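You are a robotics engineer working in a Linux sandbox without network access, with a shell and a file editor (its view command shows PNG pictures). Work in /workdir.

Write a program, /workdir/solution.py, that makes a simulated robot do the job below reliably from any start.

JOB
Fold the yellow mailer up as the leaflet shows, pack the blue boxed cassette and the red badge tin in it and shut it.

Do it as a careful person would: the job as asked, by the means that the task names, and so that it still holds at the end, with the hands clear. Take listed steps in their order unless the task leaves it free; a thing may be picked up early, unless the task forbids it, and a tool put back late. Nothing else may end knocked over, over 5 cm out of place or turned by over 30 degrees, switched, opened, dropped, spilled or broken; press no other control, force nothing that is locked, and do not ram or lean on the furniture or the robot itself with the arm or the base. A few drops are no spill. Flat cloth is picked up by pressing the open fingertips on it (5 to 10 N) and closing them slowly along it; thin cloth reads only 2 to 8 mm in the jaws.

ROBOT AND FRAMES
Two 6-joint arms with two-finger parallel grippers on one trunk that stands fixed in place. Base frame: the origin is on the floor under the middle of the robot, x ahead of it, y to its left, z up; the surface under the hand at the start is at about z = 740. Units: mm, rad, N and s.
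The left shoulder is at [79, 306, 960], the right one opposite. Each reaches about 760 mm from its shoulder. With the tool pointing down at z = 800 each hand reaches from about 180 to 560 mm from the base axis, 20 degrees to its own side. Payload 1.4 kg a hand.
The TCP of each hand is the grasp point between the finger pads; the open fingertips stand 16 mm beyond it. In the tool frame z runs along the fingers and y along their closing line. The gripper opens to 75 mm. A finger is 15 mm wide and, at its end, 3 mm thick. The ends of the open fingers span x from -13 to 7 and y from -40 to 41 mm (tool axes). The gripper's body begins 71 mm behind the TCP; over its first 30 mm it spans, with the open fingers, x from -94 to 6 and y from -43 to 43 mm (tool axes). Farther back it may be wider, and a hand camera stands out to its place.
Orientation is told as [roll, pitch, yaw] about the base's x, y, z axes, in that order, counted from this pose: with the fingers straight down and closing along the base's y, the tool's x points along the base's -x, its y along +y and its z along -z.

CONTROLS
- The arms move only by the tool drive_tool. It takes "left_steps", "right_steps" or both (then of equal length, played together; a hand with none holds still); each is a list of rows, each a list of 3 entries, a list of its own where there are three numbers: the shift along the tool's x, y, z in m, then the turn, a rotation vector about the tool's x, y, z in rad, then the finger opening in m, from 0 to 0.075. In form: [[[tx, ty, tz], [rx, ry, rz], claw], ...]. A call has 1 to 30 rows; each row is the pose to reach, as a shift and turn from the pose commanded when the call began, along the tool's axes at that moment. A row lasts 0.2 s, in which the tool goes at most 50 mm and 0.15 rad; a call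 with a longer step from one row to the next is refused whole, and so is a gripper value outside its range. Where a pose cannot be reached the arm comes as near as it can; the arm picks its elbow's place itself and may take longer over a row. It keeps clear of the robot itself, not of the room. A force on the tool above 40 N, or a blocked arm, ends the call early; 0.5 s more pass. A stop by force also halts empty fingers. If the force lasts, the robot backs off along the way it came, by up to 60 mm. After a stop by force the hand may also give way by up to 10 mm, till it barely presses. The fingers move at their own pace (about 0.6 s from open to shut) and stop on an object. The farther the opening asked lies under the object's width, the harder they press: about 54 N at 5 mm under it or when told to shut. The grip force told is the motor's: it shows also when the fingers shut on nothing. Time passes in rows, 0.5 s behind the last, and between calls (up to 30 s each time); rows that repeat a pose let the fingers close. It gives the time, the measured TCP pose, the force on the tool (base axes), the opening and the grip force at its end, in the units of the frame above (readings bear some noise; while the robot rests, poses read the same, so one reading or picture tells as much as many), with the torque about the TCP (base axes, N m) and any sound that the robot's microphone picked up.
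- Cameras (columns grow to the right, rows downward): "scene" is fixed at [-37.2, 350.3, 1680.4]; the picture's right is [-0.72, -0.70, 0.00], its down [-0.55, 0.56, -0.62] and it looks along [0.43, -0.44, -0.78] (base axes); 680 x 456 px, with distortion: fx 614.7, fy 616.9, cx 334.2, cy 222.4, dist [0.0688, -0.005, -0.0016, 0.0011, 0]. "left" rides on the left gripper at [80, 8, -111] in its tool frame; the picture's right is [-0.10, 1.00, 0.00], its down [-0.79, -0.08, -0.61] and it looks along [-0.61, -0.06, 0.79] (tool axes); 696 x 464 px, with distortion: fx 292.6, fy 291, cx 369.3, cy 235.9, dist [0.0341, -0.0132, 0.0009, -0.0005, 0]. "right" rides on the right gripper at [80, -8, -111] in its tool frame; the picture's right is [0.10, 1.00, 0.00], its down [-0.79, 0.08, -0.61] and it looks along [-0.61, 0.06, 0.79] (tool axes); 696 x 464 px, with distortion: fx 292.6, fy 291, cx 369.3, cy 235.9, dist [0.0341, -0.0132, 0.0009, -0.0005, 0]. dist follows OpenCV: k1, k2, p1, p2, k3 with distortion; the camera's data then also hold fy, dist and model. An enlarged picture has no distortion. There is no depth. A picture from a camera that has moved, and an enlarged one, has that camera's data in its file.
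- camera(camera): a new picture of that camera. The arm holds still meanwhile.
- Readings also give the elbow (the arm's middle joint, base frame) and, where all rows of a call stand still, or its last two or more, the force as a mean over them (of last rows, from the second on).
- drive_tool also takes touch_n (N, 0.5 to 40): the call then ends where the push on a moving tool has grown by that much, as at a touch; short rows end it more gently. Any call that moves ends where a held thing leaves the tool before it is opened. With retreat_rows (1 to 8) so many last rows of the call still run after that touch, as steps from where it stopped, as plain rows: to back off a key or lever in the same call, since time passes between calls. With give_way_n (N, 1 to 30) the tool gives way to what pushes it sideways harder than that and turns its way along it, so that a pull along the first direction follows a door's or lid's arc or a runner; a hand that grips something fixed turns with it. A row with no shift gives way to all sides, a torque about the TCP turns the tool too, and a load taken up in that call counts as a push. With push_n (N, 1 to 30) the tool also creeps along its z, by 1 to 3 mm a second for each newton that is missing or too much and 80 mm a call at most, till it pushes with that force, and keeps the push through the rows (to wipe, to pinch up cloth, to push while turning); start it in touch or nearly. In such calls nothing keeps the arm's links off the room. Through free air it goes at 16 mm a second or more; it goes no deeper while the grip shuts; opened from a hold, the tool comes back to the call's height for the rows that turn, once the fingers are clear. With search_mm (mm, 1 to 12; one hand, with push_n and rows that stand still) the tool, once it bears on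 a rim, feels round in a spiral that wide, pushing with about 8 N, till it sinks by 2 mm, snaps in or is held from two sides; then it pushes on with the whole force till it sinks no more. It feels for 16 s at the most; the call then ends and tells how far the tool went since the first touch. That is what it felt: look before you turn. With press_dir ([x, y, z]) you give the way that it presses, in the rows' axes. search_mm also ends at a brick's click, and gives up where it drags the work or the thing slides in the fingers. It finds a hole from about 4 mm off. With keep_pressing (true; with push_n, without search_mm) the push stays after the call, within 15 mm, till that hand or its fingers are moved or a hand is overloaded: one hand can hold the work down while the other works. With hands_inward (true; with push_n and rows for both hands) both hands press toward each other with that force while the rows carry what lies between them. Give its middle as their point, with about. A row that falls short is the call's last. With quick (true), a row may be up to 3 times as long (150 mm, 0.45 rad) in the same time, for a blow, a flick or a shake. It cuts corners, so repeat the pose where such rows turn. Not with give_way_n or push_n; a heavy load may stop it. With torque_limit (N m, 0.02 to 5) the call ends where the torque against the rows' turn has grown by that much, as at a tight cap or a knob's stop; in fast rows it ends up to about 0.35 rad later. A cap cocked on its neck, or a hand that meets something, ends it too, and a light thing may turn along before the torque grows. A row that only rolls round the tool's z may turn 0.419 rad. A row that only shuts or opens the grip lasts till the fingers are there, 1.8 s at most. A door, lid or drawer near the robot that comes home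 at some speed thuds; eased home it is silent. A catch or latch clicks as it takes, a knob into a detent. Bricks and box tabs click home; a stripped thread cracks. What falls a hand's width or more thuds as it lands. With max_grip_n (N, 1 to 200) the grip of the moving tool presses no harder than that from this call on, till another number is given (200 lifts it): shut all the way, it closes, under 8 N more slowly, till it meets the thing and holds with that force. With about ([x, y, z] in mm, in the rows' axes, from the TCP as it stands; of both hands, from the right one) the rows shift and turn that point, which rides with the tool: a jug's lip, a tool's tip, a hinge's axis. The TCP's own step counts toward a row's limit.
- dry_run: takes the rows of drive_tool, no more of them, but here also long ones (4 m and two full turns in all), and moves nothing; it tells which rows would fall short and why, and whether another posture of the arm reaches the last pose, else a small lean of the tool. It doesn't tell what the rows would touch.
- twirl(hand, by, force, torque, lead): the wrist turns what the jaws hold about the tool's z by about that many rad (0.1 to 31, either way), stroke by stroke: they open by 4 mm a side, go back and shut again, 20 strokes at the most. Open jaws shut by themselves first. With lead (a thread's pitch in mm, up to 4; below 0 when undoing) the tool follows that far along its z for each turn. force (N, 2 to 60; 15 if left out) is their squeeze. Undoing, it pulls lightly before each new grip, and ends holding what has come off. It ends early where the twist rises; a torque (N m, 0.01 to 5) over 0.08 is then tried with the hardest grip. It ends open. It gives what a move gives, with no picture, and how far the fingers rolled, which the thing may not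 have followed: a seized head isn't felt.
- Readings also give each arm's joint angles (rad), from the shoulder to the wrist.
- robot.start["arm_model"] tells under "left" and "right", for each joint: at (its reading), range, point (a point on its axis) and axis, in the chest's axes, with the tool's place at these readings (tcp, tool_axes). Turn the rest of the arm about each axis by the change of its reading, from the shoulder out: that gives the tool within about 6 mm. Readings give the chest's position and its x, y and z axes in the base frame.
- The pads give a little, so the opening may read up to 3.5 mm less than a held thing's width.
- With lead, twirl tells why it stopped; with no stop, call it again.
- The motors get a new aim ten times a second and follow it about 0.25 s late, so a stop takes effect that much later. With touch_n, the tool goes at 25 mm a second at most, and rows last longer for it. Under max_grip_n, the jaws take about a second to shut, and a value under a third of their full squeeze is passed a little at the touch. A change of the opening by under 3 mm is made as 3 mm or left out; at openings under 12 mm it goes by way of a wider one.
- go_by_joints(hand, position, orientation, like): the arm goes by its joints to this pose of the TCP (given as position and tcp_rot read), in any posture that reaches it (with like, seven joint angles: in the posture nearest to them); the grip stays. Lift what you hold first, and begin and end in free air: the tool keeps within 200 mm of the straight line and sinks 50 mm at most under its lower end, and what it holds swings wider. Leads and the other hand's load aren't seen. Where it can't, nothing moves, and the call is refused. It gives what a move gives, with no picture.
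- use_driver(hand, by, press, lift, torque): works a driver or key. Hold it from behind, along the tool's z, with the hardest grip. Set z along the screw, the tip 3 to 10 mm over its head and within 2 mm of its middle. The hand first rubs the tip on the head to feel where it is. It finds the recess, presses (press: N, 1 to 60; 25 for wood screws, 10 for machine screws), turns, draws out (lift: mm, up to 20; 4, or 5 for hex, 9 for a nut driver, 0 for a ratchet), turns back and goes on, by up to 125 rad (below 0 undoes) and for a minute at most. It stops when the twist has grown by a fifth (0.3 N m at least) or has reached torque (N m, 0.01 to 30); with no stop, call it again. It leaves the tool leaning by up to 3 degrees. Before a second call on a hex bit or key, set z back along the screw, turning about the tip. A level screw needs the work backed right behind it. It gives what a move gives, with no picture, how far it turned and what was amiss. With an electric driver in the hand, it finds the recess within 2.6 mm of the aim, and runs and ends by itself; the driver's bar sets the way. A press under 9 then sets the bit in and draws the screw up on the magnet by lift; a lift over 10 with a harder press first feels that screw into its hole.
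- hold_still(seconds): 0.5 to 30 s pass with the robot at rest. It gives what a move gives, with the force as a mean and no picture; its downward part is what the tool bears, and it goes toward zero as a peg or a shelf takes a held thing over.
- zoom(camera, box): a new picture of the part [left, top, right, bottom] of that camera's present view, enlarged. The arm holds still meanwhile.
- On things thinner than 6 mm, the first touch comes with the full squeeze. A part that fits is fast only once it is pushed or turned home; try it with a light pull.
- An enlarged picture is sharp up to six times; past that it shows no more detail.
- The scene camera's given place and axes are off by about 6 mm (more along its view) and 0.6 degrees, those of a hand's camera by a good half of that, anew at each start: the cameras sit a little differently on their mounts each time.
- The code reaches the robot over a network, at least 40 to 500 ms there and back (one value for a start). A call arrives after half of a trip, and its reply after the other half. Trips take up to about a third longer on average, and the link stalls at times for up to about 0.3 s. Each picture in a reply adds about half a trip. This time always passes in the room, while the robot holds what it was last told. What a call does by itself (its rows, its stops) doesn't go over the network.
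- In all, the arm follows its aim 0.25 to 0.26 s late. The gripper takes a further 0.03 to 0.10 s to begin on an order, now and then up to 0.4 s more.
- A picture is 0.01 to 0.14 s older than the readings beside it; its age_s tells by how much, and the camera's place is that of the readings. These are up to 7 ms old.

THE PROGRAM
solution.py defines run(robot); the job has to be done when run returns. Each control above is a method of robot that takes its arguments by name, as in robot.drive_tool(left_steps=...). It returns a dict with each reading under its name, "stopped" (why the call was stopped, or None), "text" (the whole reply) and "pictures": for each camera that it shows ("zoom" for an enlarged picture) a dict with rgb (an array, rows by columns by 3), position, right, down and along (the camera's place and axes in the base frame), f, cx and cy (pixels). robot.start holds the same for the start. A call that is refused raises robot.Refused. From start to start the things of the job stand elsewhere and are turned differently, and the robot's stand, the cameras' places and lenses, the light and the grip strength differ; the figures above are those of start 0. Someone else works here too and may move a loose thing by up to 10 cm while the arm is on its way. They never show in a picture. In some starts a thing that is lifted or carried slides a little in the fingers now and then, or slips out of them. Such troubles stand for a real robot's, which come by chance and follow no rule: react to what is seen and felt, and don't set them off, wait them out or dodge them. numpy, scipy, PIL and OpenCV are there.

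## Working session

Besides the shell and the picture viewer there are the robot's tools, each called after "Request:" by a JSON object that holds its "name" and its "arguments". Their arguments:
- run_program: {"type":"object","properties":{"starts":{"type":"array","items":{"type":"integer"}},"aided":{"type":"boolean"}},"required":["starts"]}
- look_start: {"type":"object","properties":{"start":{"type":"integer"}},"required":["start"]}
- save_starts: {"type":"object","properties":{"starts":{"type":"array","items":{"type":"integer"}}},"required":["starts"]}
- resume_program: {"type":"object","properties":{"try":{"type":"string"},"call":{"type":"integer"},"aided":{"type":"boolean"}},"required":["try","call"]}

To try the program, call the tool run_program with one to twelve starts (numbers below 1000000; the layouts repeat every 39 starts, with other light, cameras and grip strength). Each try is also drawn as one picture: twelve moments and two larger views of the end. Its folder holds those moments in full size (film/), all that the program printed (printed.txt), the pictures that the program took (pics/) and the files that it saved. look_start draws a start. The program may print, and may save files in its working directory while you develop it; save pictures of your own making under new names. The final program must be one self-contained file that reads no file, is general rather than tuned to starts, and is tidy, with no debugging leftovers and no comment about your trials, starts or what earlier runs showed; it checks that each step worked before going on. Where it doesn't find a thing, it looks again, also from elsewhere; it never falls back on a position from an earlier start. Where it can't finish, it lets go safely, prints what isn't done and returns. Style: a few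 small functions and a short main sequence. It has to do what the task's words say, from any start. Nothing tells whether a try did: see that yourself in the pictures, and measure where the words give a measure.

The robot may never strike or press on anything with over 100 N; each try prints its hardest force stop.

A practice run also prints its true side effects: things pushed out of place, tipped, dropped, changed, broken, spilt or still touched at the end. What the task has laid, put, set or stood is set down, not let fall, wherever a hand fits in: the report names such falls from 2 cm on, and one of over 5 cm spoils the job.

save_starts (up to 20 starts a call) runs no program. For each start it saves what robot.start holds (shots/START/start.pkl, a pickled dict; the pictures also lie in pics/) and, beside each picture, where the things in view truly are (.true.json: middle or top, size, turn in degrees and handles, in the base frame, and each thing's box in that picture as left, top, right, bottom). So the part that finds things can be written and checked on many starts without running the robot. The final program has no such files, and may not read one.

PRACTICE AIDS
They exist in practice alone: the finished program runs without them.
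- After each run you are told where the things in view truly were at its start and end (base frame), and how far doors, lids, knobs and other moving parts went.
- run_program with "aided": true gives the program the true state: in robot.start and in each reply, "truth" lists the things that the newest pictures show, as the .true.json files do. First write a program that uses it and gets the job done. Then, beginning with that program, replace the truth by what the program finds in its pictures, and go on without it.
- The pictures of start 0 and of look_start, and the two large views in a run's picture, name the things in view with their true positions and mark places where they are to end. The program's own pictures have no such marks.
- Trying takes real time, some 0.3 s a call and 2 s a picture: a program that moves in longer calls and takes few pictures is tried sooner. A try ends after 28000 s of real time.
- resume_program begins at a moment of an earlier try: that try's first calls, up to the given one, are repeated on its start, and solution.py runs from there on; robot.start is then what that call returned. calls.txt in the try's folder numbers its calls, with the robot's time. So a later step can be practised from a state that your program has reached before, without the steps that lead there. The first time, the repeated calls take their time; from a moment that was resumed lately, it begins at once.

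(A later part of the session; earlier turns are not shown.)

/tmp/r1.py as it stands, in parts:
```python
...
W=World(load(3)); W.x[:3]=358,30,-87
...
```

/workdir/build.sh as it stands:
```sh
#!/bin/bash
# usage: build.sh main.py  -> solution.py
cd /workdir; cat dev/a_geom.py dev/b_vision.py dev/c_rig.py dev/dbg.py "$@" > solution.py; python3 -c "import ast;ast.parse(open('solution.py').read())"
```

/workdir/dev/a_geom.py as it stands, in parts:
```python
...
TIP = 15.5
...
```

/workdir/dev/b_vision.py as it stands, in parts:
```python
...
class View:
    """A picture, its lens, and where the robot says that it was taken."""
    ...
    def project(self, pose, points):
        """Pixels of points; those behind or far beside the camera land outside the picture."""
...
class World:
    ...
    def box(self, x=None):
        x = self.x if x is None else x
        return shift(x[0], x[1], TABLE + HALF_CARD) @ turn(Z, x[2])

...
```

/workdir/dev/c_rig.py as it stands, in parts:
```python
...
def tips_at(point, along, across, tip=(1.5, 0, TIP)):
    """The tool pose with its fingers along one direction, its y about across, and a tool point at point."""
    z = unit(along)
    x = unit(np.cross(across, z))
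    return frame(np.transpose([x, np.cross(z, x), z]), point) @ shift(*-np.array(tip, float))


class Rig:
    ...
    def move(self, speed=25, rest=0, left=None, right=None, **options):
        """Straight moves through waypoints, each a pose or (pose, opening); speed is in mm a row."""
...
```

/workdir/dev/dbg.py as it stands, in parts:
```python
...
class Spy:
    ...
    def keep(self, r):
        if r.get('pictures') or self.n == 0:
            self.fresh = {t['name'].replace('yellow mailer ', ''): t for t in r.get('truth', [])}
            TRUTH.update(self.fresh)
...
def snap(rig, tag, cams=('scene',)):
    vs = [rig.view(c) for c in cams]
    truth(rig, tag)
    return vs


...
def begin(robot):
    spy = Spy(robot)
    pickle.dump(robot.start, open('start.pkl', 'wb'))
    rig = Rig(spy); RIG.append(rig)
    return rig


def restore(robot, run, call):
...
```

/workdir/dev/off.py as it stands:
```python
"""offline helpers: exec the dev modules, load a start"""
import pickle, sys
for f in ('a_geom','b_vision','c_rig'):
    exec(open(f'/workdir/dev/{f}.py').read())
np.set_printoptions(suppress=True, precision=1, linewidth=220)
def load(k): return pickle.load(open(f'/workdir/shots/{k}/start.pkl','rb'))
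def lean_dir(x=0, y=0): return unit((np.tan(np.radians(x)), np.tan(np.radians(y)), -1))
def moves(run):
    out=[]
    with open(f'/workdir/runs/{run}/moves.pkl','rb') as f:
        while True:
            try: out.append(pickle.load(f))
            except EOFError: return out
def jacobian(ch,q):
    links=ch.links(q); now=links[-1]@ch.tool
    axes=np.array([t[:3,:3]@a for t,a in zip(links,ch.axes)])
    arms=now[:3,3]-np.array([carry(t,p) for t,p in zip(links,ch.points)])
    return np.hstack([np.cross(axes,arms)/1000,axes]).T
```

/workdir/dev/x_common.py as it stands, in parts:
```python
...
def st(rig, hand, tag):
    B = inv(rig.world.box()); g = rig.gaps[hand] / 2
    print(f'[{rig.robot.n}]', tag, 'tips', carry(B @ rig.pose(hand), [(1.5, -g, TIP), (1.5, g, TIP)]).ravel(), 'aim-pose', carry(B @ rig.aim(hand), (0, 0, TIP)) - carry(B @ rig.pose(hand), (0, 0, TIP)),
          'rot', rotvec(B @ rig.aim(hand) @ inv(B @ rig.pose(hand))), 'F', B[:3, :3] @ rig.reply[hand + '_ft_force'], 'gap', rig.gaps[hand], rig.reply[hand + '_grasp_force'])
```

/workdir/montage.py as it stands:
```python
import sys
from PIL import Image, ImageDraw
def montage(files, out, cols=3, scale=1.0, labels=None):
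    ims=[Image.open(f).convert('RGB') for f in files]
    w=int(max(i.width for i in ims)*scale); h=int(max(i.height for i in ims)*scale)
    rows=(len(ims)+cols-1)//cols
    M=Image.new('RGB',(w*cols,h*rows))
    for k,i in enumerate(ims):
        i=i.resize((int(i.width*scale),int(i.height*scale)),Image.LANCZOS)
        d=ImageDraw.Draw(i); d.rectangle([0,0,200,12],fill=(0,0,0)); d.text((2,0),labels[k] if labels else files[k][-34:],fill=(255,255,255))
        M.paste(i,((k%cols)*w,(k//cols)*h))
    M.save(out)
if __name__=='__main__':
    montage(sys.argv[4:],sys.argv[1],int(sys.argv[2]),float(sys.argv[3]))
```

Request:
{"name": "resume_program", "arguments": {"try": "015_start3", "call": 73, "aided": true}}

```text
start 3: the program crashed; ended at 148 s after 27 calls; force stops 0; side effects: tape mailer is still touched; picture: runs/016_start3/film.png
truly, at the start (base frame, mm): yellow mailer middle [367.0, 29.0, 741.0], turned -87.0 degrees; blue boxed cassette middle [410.0, 371.0, 783.0], turned -91.0 degrees; yellow mailer inside top [371.0, 29.0, 743.0], turned -87.0 degrees; red badge tin middle [366.0, -248.0, 749.0], turned -176.0 degrees; yellow mailer right front ear middle [289.0, -79.0, 741.0], turned to -0.0 degrees (shut 90.0, open 0.0); yellow mailer front wall middle [283.0, 25.0, 741.0], turned to 0.0 degrees (shut 90.0, open 0.0); yellow mailer left front ear middle [279.0, 128.0, 741.0], turned to -0.0 degrees (shut 90.0, open 0.0); yellow mailer right outer wall middle [372.0, -85.0, 741.0], turned to -0.0 degrees (shut 90.0, open 0.0); yellow mailer left wall top middle [360.0, 176.0, 741.0], turned to 0.0 degrees (shut 90.0, open 0.0); yellow mailer right wall top middle [374.0, -119.0, 741.0], turned to 0.0 degrees (shut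 90.0, open 0.0); yellow mailer left inner wall middle [358.0, 210.0, 741.0], turned to 0.0 degrees (shut 90.0, open 0.0); yellow mailer left outer wall middle [361.0, 143.0, 741.0], turned to -0.0 degrees (shut 90.0, open 0.0); yellow mailer right inner wall middle [376.0, -152.0, 741.0], turned to 0.0 degrees (shut 90.0, open 0.0); yellow mailer left back ear middle [445.0, 136.0, 741.0], turned to 0.0 degrees (shut 90.0, open 0.0); yellow mailer right back ear middle [455.0, -71.0, 741.0], turned to 0.0 degrees (shut 90.0, open 0.0); yellow mailer back wall middle [451.0, 33.0, 741.0], turned to -0.0 degrees (shut 90.0, open 0.0)
truly, at the end (base frame, mm): yellow mailer middle [365.0, 42.0, 741.0], turned -87.0 degrees; blue boxed cassette middle [410.0, 371.0, 783.0], turned -91.0 degrees; yellow mailer inside top [369.0, 42.0, 743.0], turned -87.0 degrees; red badge tin middle [366.0, -248.0, 749.0], turned -176.0 degrees; yellow mailer right inner wall middle [373.0, -111.0, 809.0], turned to 12.7 degrees (shut 90.0, open 0.0); yellow mailer right wall top middle [372.0, -91.0, 783.0], turned to 1.3 degrees (shut 90.0, open 0.0); yellow mailer left outer wall middle [360.0, 156.0, 742.0], turned to 0.5 degrees (shut 90.0, open 0.0); yellow mailer right outer wall middle [370.0, -65.0, 761.0], turned to 39.8 degrees (shut 90.0, open 0.0); yellow mailer left wall top middle [358.0, 190.0, 742.0], turned to 0.2 degrees (shut 90.0, open 0.0); yellow mailer left back ear middle [443.0, 150.0, 742.0], turned to 1.3 degrees (shut 90.0, open 0.0); yellow mailer left front ear middle [278.0, 142.0, 748.0], turned to 0.4 degrees (shut 90.0, open 0.0); yellow mailer back wall middle [450.0, 46.0, 741.0], turned to 0.0 degrees (shut 90.0, open 0.0); yellow mailer front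 wall middle [282.0, 38.0, 748.0], turned to 13.0 degrees (shut 90.0, open 0.0); yellow mailer right front ear middle [288.0, -65.0, 748.0], turned to 0.0 degrees (shut 90.0, open 0.0); yellow mailer right back ear middle [453.0, -57.0, 742.0], turned to 0.1 degrees (shut 90.0, open 0.0); yellow mailer left inner wall middle [357.0, 223.0, 748.0], turned to 10.1 degrees (shut 90.0, open 0.0)
truly, parts that move: yellow mailer right front ear turns from 90 (shut) to 0 (open) degrees: -0 at the start, -0 to -0 on the way, 0 at the end; yellow mailer front wall turns from 90 (shut) to 0 (open) degrees: 0 at the start, 0 to 43.3 on the way, 13 at the end; yellow mailer left front ear turns from 90 (shut) to 0 (open) degrees: -0 at the start, -0 to 0.4 on the way, 0.4 at the end; yellow mailer right outer wall turns from 90 (shut) to 0 (open) degrees: -0 at the start, -0.1 to 76.8 on the way, 39.8 at the end; yellow mailer left wall top turns from 90 (shut) to 0 (open) degrees: 0 at the start, 0 to 5 on the way, 0.2 at the end; yellow mailer right wall top turns from 90 (shut) to 0 (open) degrees: 0 at the start, -0.6 to 7.1 on the way, 1.3 at the end; yellow mailer left inner wall turns from 90 (shut) to 0 (open) degrees: 0 at the start, 0 to 32.3 on the way, 10.1 at the end; yellow mailer left outer wall turns from 90 (shut) to 0 (open) degrees: -0 at the start, -0.1 to 0.5 on the way, 0.5 at the end
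Traceback (most recent call last):
  File "solution.py", line 743, in run
    sweep(now, top); st(rig, 'right', top); snap(rig, 'held', ('right',))
    ~~~~~^^^^^^^^^^
  File "solution.py", line 740, in sweep
    def sweep(a, b): rig.move(speed=12, right=[at(t) for t in np.linspace(a, b, 6)[1:]])
                     ~~~~~~~~^^^^^^^^^^^^^^^^^^^^^^^^^^^^^^^^^^^^^^^^^^^^^^^^^^^^^^^^^^^
  File "solution.py", line 527, in move
    q = self.readings_for(h, between(a, b, part), track[-1][0] if track else self.command[h])
  File "solution.py", line 494, in readings_for
    raise Failed(f'the {hand} hand cannot reach {np.round(pose[:3, 3])}')
<run_path>.Failed: the right hand cannot reach [360.  14. 786.]
```

```bash
cd /workdir; cat runs/016_start3/log.txt | sed -e "s/'front wall': 12.9,\? \?//; s/'left inner wall': 10.1,\? \?//"
```

```text
[78] hold tips [-66.5  -1.8   2.2 -66.5  -1.8   2.2] aim-pose [-3.1  3.1 -7.8] rot [1.1 1.8 0.4] F [-2.7 -2.5  8.3] gap 0.0 12.5
[79] down tips [225.   -5.3   4.2 175.   -3.6  60. ] aim-pose [-1.2  4.4  0.4] rot [1.5 1.9 0.3] F [-0.7 -0.8  1.8] gap 74.9 0.1
[80] in tips [188.2   1.2  31.5 139.    0.2  87.9] aim-pose [-3.2 -0.7  5.9] rot [-0.7  1.  -0.5] F [ 3.4  2.1 -3.1] gap 74.9 0.1
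[81]  TRUTH {'right inner wall': 21.8, 'right wall top': 7.1, 'right outer wall': 5.2, } [([364.0, 30.0, 741.0], -86.0, 0)]
[82] in tips [116.   -4.6  42.4  60.   -4.8  92.1] aim-pose [-3.   4.7  0.5] rot [ 0.4  0.4 -0.6] F [ 2.6 -6.3  1.9] gap 74.9 0.4
[83]  TRUTH {'right inner wall': 12.8, 'right wall top': 2.0, 'right outer wall': 41.0, 'left back ear': 1.3, 'front wall': 13.0, } [([364.0, 42.0, 742.0], -88.0, 0)]
[84] 90 tips [83.   3.1 52.9  8.8  2.  63. ] aim-pose [-0.1 -2.6 -1.4] rot [-0.8 -0.8 -0.7] F [ 5.8 -6.7  0.6] gap 74.9 0.5
[85] held TRUTH {'right wall top': 1.3, 'right inner wall': 12.7, 'right outer wall': 74.6, 'left back ear': 1.3, 'front wall': 13.0, } [([365.0, 42.0, 742.0], -87.0, 0)]
[87] back to 73 TRUTH {'right wall top': 1.3, 'right inner wall': 12.7, 'right outer wall': 55.3, 'left back ear': 1.3, 'front wall': 13.0, } [([365.0, 42.0, 741.0], -87.0, 0)]
[89] back to 57 TRUTH {'right wall top': 1.3, 'right inner wall': 12.7, 'right outer wall': 42.4, 'left back ear': 1.3, 'front wall': 13.0, } [([365.0, 42.0, 741.0], -87.0, 0)]
[91] back to 40 TRUTH {'right inner wall': 12.7, 'right wall top': 1.3, 'right outer wall': 34.7, 'left back ear': 1.3, 'front wall': 13.0, } [([365.0, 42.0, 741.0], -87.0, 0)]
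[92] 90 tips [81.3  3.4 52.5  7.1  1.9 62.9] aim-pose [ 1.6 -2.7 -1.1] rot [-0.9 -1.  -1. ] F [ 4.8 -5.6 -0.3] gap 74.9 0.4
[93] held TRUTH {'right wall top': 1.3, 'right inner wall': 12.7, 'right outer wall': 75.7, 'left back ear': 1.3, 'front wall': 13.0, } [([365.0, 42.0, 742.0], -87.0, 0)]
[96] back to 73 TRUTH {'right wall top': 1.3, 'right inner wall': 12.7, 'right outer wall': 55.4, 'left back ear': 1.3, 'front wall': 13.0, } [([365.0, 42.0, 741.0], -87.0, 0)]
[98] back to 57 TRUTH {'right wall top': 1.3, 'right inner wall': 12.7, 'right outer wall': 43.6, 'left back ear': 1.3, 'front wall': 13.0, } [([365.0, 42.0, 741.0], -87.0, 0)]
[100] back to 40 TRUTH {'right inner wall': 12.7, 'right wall top': 1.3, 'right outer wall': 39.8, 'left back ear': 1.3, 'front wall': 13.0, } [([365.0, 42.0, 741.0], -87.0, 0)]
```

```bash
cd /workdir && cat > dev/x3.py <<'E'


def run(robot):
    rig = restore(robot, '016_start3', 99); W = rig.world
    W.x[1] += 12
    B = W.box()
    def arc(a, r, lean, g=75): return B @ tips_at((83 + r * np.cos(np.radians(a)), 0, r * np.sin(np.radians(a))), (-np.sin(np.radians(lean)), 0, -np.cos(np.radians(lean))), -X, (1.5, -g / 2, TIP))
    rig.move(right=[arc(35, 150, 55), (arc(15, 160, 55), 0), arc(8, 150, 65, 0), arc(15, 60, 65, 0)]); snap(rig, 'free', ('right',))
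    def at(a): return arc(a - 4, 52, min(65, max(30, 115 - a)), 0)
    def sweep(a, b): rig.move(speed=12, right=[at(t) for t in np.linspace(a, b, 6)[1:]])
    now = 20
    for top, wait, back in ((95, 0, 30), (95, 30, 30), (120, 0, 45), (120, 30, 45), (150, 0, 60), (150, 30, 60)):
        sweep(now, top); st(rig, 'right', top); snap(rig, 'held', ('right',))
        if wait: rig.robot.hold_still(seconds=wait)
        sweep(top, back); snap(rig, f'back to {back:.0f}', ('right',))
        now = back
    for _ in range(3):
        rig.robot.hold_still(seconds=30); snap(rig, 'later', ('right',))
E
./build.sh dev/x_common.py dev/x3.py; tail -3 runs/016_start3/calls.txt
```

```text
98 146.4 s camera
99 148.1 s drive_tool
100 148.2 s camera
```

Request:
{"name": "resume_program", "arguments": {"try": "016_start3", "call": 99, "aided": true}}

```text
start 3: the program ran to its end; ended at 371 s after 35 calls; force stops 0; side effects: tape mailer is still touched; picture: runs/017_start3/film.png
truly, at the start (base frame, mm): yellow mailer middle [367.0, 29.0, 741.0], turned -87.0 degrees; blue boxed cassette middle [410.0, 371.0, 783.0], turned -91.0 degrees; yellow mailer inside top [371.0, 29.0, 743.0], turned -87.0 degrees; red badge tin middle [366.0, -248.0, 749.0], turned -176.0 degrees; yellow mailer right front ear middle [289.0, -79.0, 741.0], turned to -0.0 degrees (shut 90.0, open 0.0); yellow mailer front wall middle [283.0, 25.0, 741.0], turned to 0.0 degrees (shut 90.0, open 0.0); yellow mailer left front ear middle [279.0, 128.0, 741.0], turned to -0.0 degrees (shut 90.0, open 0.0); yellow mailer right outer wall middle [372.0, -85.0, 741.0], turned to -0.0 degrees (shut 90.0, open 0.0); yellow mailer left wall top middle [360.0, 176.0, 741.0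], turned to 0.0 degrees (shut 90.0, open 0.0); yellow mailer right wall top middle [374.0, -119.0, 741.0], turned to 0.0 degrees (shut 90.0, open 0.0); yellow mailer left inner wall middle [358.0, 210.0, 741.0], turned to 0.0 degrees (shut 90.0, open 0.0); yellow mailer left outer wall middle [361.0, 143.0, 741.0], turned to -0.0 degrees (shut 90.0, open 0.0); yellow mailer right inner wall middle [376.0, -152.0, 741.0], turned to 0.0 degrees (shut 90.0, open 0.0); yellow mailer left back ear middle [445.0, 136.0, 741.0], turned to 0.0 degrees (shut 90.0, open 0.0); yellow mailer right back ear middle [455.0, -71.0, 741.0], turned to 0.0 degrees (shut 90.0, open 0.0); yellow mailer back wall middle [451.0, 33.0, 741.0], turned to -0.0 degrees (shut 90.0, open 0.0)
truly, at the end (base frame, mm): yellow mailer middle [365.0, 42.0, 741.0], turned -87.0 degrees; blue boxed cassette middle [410.0, 371.0, 783.0], turned -91.0 degrees; yellow mailer inside top [369.0, 43.0, 743.0], turned -87.0 degrees; red badge tin middle [351.0, -152.0, 749.0], turned -175.0 degrees; yellow mailer right wall top middle [370.0, -48.0, 806.0], turned to 1.0 degrees (shut 90.0, open 0.0); yellow mailer right outer wall middle [370.0, -44.0, 772.0], turned to 83.4 degrees (shut 90.0, open 0.0); yellow mailer left outer wall middle [360.0, 156.0, 742.0], turned to 0.4 degrees (shut 90.0, open 0.0); yellow mailer right inner wall middle [370.0, -45.0, 839.0], turned to 12.5 degrees (shut 90.0, open 0.0); yellow mailer left wall top middle [358.0, 190.0, 742.0], turned to 0.2 degrees (shut 90.0, open 0.0); yellow mailer left back ear middle [443.0, 150.0, 742.0], turned to 1.2 degrees (shut 90.0, open 0.0); yellow mailer left front ear middle [278.0, 142.0, 748.0], turned to 0.4 degrees (shut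 90.0, open 0.0); yellow mailer right back ear middle [454.0, -57.0, 742.0], turned to 0.1 degrees (shut 90.0, open 0.0); yellow mailer right front ear middle [288.0, -65.0, 747.0], turned to -0.0 degrees (shut 90.0, open 0.0); yellow mailer back wall middle [450.0, 47.0, 741.0], turned to -0.0 degrees (shut 90.0, open 0.0); yellow mailer front wall middle [282.0, 38.0, 748.0], turned to 11.8 degrees (shut 90.0, open 0.0); yellow mailer left inner wall middle [357.0, 223.0, 748.0], turned to 10.1 degrees (shut 90.0, open 0.0)
truly, parts that move: yellow mailer right front ear turns from 90 (shut) to 0 (open) degrees: -0 at the start, -0 to -0 on the way, -0 at the end; yellow mailer front wall turns from 90 (shut) to 0 (open) degrees: 0 at the start, 0 to 13.1 on the way, 11.8 at the end; yellow mailer left front ear turns from 90 (shut) to 0 (open) degrees: -0 at the start, -0 to 0.4 on the way, 0.4 at the end; yellow mailer right outer wall turns from 90 (shut) to 0 (open) degrees: -0 at the start, -0 to 140.4 on the way, 83.4 at the end; yellow mailer left wall top turns from 90 (shut) to 0 (open) degrees: 0 at the start, 0 to 0.2 on the way, 0.2 at the end; yellow mailer right wall top turns from 90 (shut) to 0 (open) degrees: 0 at the start, -0.6 to 7.1 on the way, 1 at the end; yellow mailer left inner wall turns from 90 (shut) to 0 (open) degrees: 0 at the start, 0 to 10.1 on the way, 10.1 at the end; yellow mailer left outer wall turns from 90 (shut) to 0 (open) degrees: -0 at the start, -0 to 0.5 on the way, 0.4 at the end
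```

```bash
cd /workdir; cat runs/017_start3/log.txt | sed -e "s/'front wall': 1[23].[0-9],\? \?//; s/'left inner wall': 10.1,\? \?//"
```

```text
[101] free TRUTH {'right wall top': 1.3, 'right inner wall': 12.6, 'right outer wall': 43.2, 'left back ear': 1.3, } [([365.0, 42.0, 741.0], -87.0, 0)]
[102] 95 tips [83.   0.7 51.  83.   0.7 51. ] aim-pose [-0.9 -0.7  0.9] rot [-0.7 -0.7 -0.6] F [ 2.  -0.6 -2.4] gap 0.0 9.3
[103] held TRUTH {'right wall top': 1.1, 'right outer wall': 88.3, 'right inner wall': 12.5, 'left back ear': 1.3, } [([365.0, 42.0, 741.0], -87.0, 0)]
[105] back to 30 TRUTH {'right wall top': 1.1, 'right outer wall': 43.2, 'right inner wall': 12.5, 'left back ear': 1.3, } [([365.0, 42.0, 741.0], -87.0, 0)]
[106] 95 tips [83.7  0.4 51.7 83.7  0.4 51.7] aim-pose [-1.6 -0.4  0.2] rot [-0.7 -0.4 -0.8] F [ 3.7 -5.6  0.6] gap 0.0 9.7
[107] held TRUTH {'right wall top': 1.1, 'right outer wall': 88.2, 'right inner wall': 12.5, 'left back ear': 1.3, } [([365.0, 42.0, 741.0], -87.0, 0)]
[110] back to 30 TRUTH {'right wall top': 1.1, 'right outer wall': 49.2, 'right inner wall': 12.5, 'left back ear': 1.3, } [([365.0, 42.0, 741.0], -87.0, 0)]
[111] 120 tips [63.2 -3.8 47.5 63.2 -3.8 47.5] aim-pose [-3.   3.8 -0.8] rot [ 0.4  0.  -0.7] F [ 4.1 -5.8  2.1] gap 0.0 9.2
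[112] held TRUTH {'right wall top': 1.1, 'right outer wall': 112.1, 'right inner wall': 12.5, 'left back ear': 1.3, } [([365.0, 42.0, 741.0], -87.0, 0)]
[114] back to 45 TRUTH {'right wall top': 1.1, 'right outer wall': 55.1, 'right inner wall': 12.5, 'left back ear': 1.3, } [([365.0, 42.0, 741.0], -87.0, 0)]
[115] 120 tips [63.1 -3.9 48.8 63.1 -3.9 48.8] aim-pose [-2.9  3.9 -2.1] rot [ 0.2  0.  -0.8] F [ 4.5 -6.3  2.7] gap 0.0 9.5
[116] held TRUTH {'right wall top': 1.1, 'right outer wall': 111.6, 'right inner wall': 12.5, 'left back ear': 1.3, } [([365.0, 42.0, 741.0], -87.0, 0)]
[119] back to 45 TRUTH {'right wall top': 1.1, 'right outer wall': 65.1, 'right inner wall': 12.5, 'left back ear': 1.3, } [([365.0, 42.0, 741.0], -87.0, 0)]
[120] 150 tips [43.9 -5.2 33.1 43.9 -5.2 33.1] aim-pose [-4.   5.2 -4. ] rot [ 0.6 -0.  -0.6] F [ 8.6 -5.  10.3] gap 0.0 9.3
[121] held TRUTH {'right wall top': 1.1, 'right outer wall': 139.4, 'right inner wall': 12.5, 'left back ear': 1.3, 'front wall': 7.4, } [([365.0, 42.0, 741.0], -87.0, 0)]
[123] back to 60 TRUTH {'right wall top': 1.1, 'right outer wall': 72.4, 'right inner wall': 12.5, 'left back ear': 1.3, } [([365.0, 42.0, 741.0], -87.0, 0)]
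[124] 150 tips [43.1 -3.5 33.7 43.1 -3.5 33.7] aim-pose [-3.2  3.5 -4.6] rot [ 0.8 -0.3 -0.7] F [ 8.7 -5.6 10. ] gap 0.0 9.2
[125] held TRUTH {'right wall top': 1.1, 'right outer wall': 139.3, 'right inner wall': 12.5, 'left back ear': 1.3, 'front wall': 7.8, } [([365.0, 42.0, 741.0], -87.0, 0)]
[128] back to 60 TRUTH {'right wall top': 1.1, 'right outer wall': 83.5, 'right inner wall': 12.5, 'left back ear': 1.3, 'front wall': 11.8, } [([365.0, 43.0, 741.0], -87.0, 0)]
[130] later TRUTH {'right wall top': 1.0, 'right outer wall': 83.5, 'right inner wall': 12.5, 'left back ear': 1.3, 'front wall': 11.8, } [([365.0, 43.0, 741.0], -87.0, 0)]
[132] later TRUTH {'right wall top': 1.0, 'right outer wall': 83.4, 'right inner wall': 12.5, 'left back ear': 1.2, 'front wall': 11.8, } [([365.0, 42.0, 741.0], -87.0, 0)]
[134] later TRUTH {'right wall top': 1.0, 'right outer wall': 83.4, 'right inner wall': 12.5, 'left back ear': 1.2, 'front wall': 11.8, } [([365.0, 42.0, 741.0], -87.0, 0)]
```

```bash
cd /workdir
cat > /tmp/top.py <<'E'
exec(open('/workdir/dev/off.py').read())
ims=[]
for k in map(int,sys.argv[1:]):
    s=load(k); v=View('scene',s['pictures']['scene'],None,None)
    xs=np.arange(950,50,-3.0); ys=np.arange(600,-600,-3.0)
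    P=np.stack(np.broadcast_arrays(xs[:,None],ys[None],740.0),-1)
    px=v.project(v.told,P).astype(np.float32)
    im=cv2.remap(s['pictures']['scene']['rgb'],px[...,0],px[...,1],cv2.INTER_LINEAR)[...,::-1].copy()
    im=(255*(im/255)**0.75).astype(np.uint8)
    for x in range(100,950,100):
        cv2.line(im,(0,int((950-x)/3)),(8,int((950-x)/3)),(0,255,255)); cv2.putText(im,str(x),(10,int((950-x)/3)+4),0,0.35,(0,255,255))
        for y in range(-500,600,100): cv2.circle(im,(int((600-y)/3),int((950-x)/3)),1,(255,0,255),-1)
    cv2.putText(im,str(k),(350,20),0,0.7,(0,0,255),2)
    ims.append(im)
cv2.imwrite('/tmp/m.png',np.vstack([np.hstack(ims[i:i+4]) for i in range(0,len(ims),4)]))
E
python3 /tmp/top.py 0 3 5 6 7 10 12 13 15 17 19 1
```

```text
(no output)
```

View /tmp/m.png

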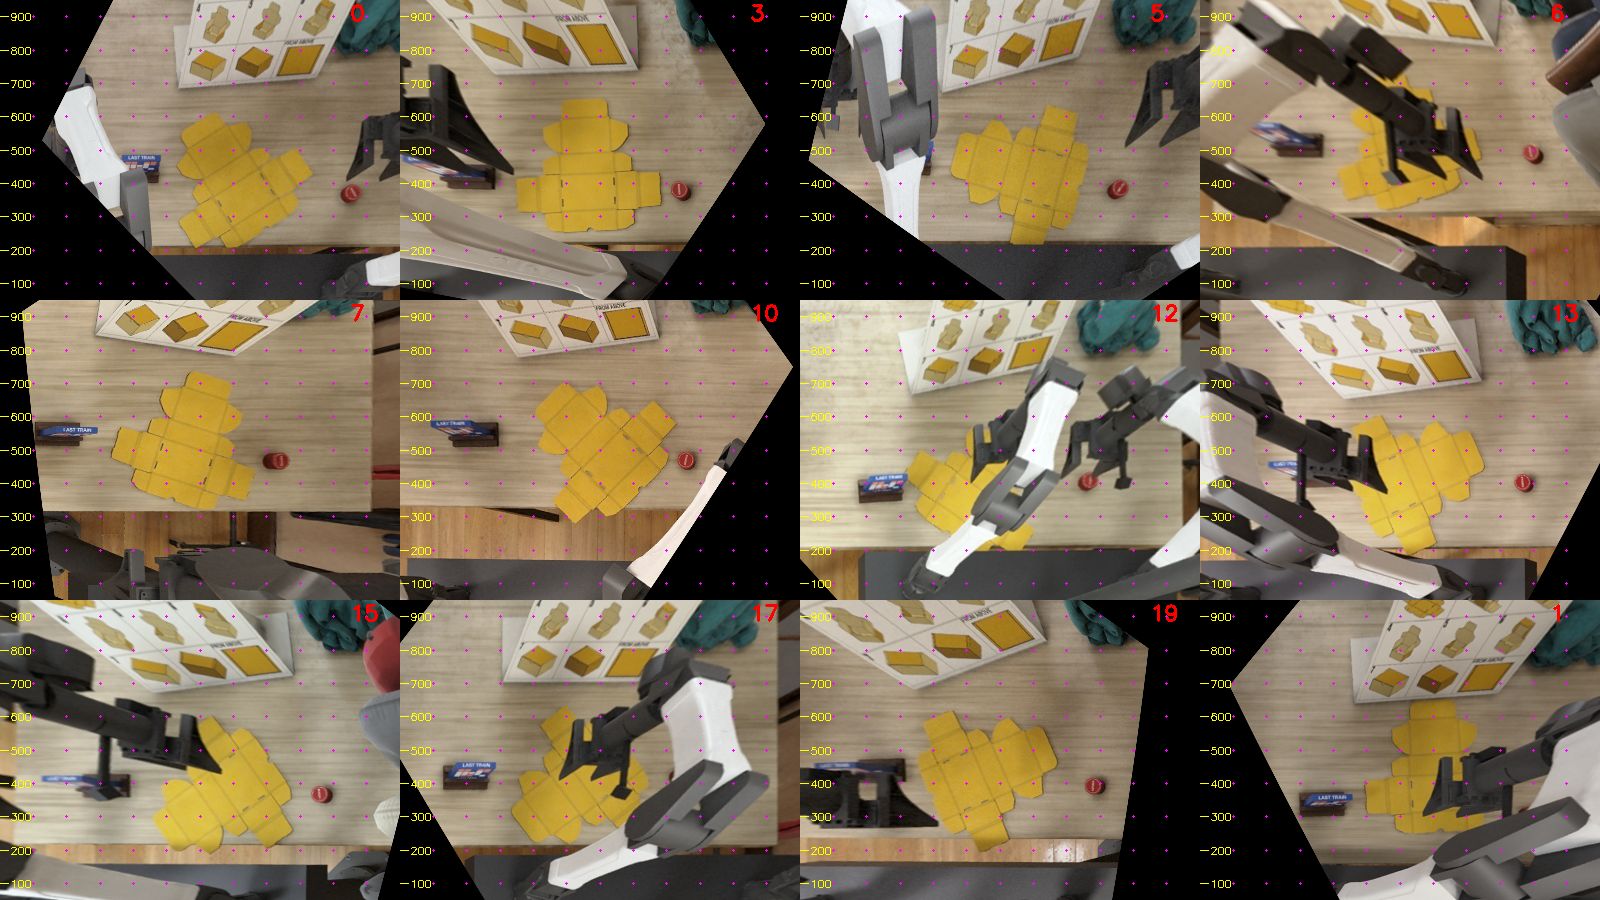

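```bash
cd /workdir && python3 montage.py /tmp/m.png 3 0.75 runs/004_start2/pics/0{06,09,13,16,20,24}_zoom.png
```

```text
(no output)
```

View /tmp/m.png

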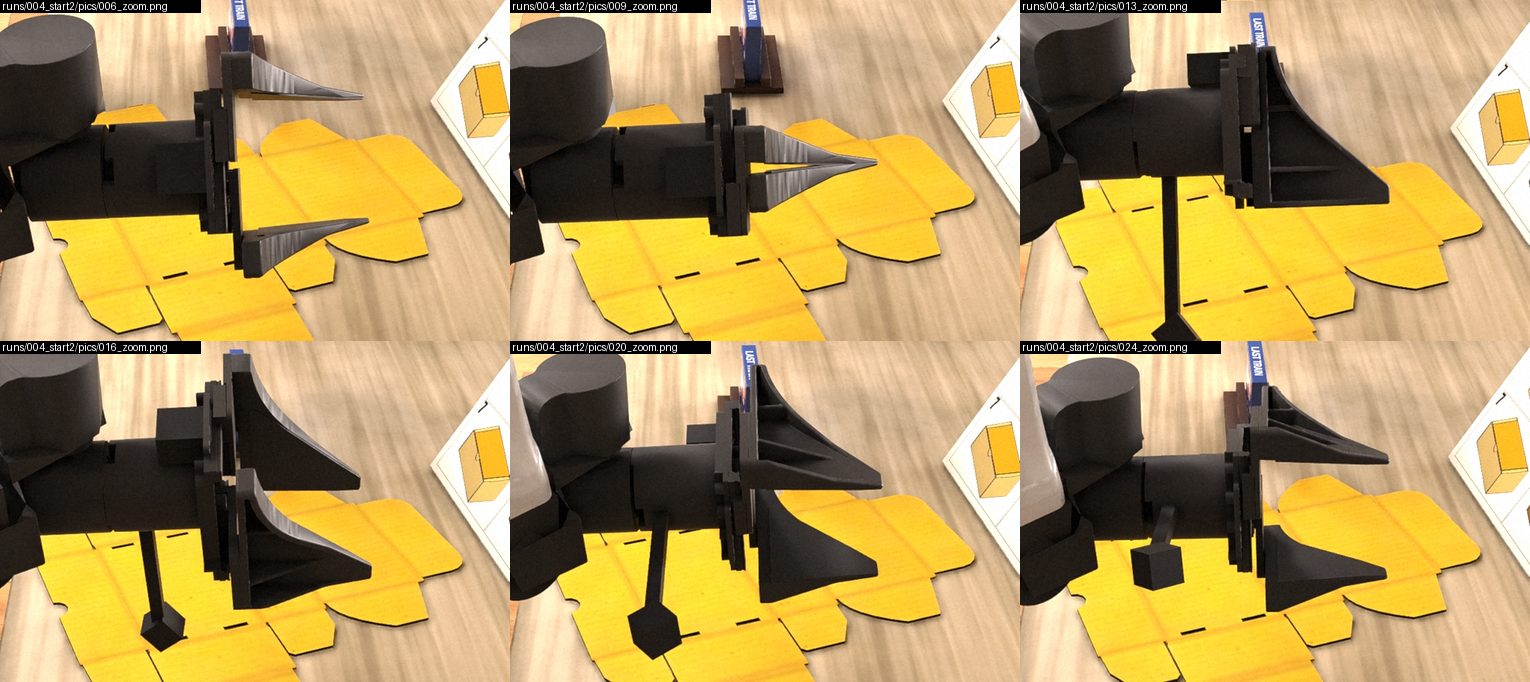

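```bash
cd /workdir && ls -la . dev runs 2>/dev/null | head -120 && cat build.sh
```

```text
.:
total 76
drwxr-xr-x  7 agent agent  4096 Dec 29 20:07 .
drwxr-xr-x 22 root  root   4096 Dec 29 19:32 ..
-rwxr-xr-x  1 agent agent   207 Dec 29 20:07 build.sh
drwxr-xr-x  2 agent agent  4096 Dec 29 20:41 dev
-rw-r--r--  1 agent agent   718 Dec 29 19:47 montage.py
drwxr-xr-x  2 agent agent  4096 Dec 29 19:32 pics
drwxr-xr-x 19 agent agent  4096 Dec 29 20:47 runs
drwxr-xr-x 42 agent agent  4096 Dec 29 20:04 shots
-rw-r--r--  1 agent agent 35031 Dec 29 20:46 solution.py
drwxr-xr-x  3 agent agent  4096 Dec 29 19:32 start0

dev:
total 84
drwxr-xr-x 2 agent agent  4096 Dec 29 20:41 .
drwxr-xr-x 7 agent agent  4096 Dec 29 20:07 ..
-rw-r--r-- 1 agent agent  7865 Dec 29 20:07 a_geom.py
-rw-r--r-- 1 agent agent 13632 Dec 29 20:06 b_vision.py
-rw-r--r-- 1 agent agent  1119 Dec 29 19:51 base0.py
-rw-r--r-- 1 agent agent  6186 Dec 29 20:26 c_rig.py
-rw-r--r-- 1 agent agent  4990 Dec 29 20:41 dbg.py
-rw-r--r-- 1 agent agent  3927 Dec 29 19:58 flat.py
-rw-r--r-- 1 agent agent  1259 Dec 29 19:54 kin.py
-rw-r--r-- 1 agent agent   837 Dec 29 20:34 off.py
-rw-r--r-- 1 agent agent   362 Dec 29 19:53 rect.py
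-rw-r--r-- 1 agent agent  2177 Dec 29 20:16 x1.py
-rw-r--r-- 1 agent agent  2791 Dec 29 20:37 x2.py
-rw-r--r-- 1 agent agent  1038 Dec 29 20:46 x3.py
-rw-r--r-- 1 agent agent  1320 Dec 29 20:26 x_common.py

runs:
total 76
drwxr-xr-x 19 agent agent 4096 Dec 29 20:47 .
drwxr-xr-x  7 agent agent 4096 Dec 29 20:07 ..
drwxr-xr-x  4 agent agent 4096 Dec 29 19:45 002_start0
drwxr-xr-x  4 agent agent 4096 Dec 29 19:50 003_start0
drwxr-xr-x  4 agent agent 4096 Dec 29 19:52 004_start2
drwxr-xr-x  4 agent agent 4096 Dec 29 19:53 005_start10
drwxr-xr-x  4 agent agent 4096 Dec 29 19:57 006_start14
drwxr-xr-x  4 agent agent 4096 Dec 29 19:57 006_start3
drwxr-xr-x  4 agent agent 4096 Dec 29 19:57 006_start6
drwxr-xr-x  4 agent agent 4096 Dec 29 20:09 008_start14
drwxr-xr-x  4 agent agent 4096 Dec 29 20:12 009_start3
drwxr-xr-x  4 agent agent 4096 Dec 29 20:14 010_start3
drwxr-xr-x  4 agent agent 4096 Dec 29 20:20 011_start3
drwxr-xr-x  4 agent agent 4096 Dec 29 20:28 012_start3
drwxr-xr-x  4 agent agent 4096 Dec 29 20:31 013_start3
drwxr-xr-x  4 agent agent 4096 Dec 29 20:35 014_start3
drwxr-xr-x  4 agent agent 4096 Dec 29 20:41 015_start3
drwxr-xr-x  4 agent agent 4096 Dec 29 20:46 016_start3
drwxr-xr-x  4 agent agent 4096 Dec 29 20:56 017_start3
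#!/bin/bash
# usage: build.sh main.py  -> solution.py
cd /workdir; cat dev/a_geom.py dev/b_vision.py dev/c_rig.py dev/dbg.py "$@" > solution.py; python3 -c "import ast;ast.parse(open('solution.py').read())"
```

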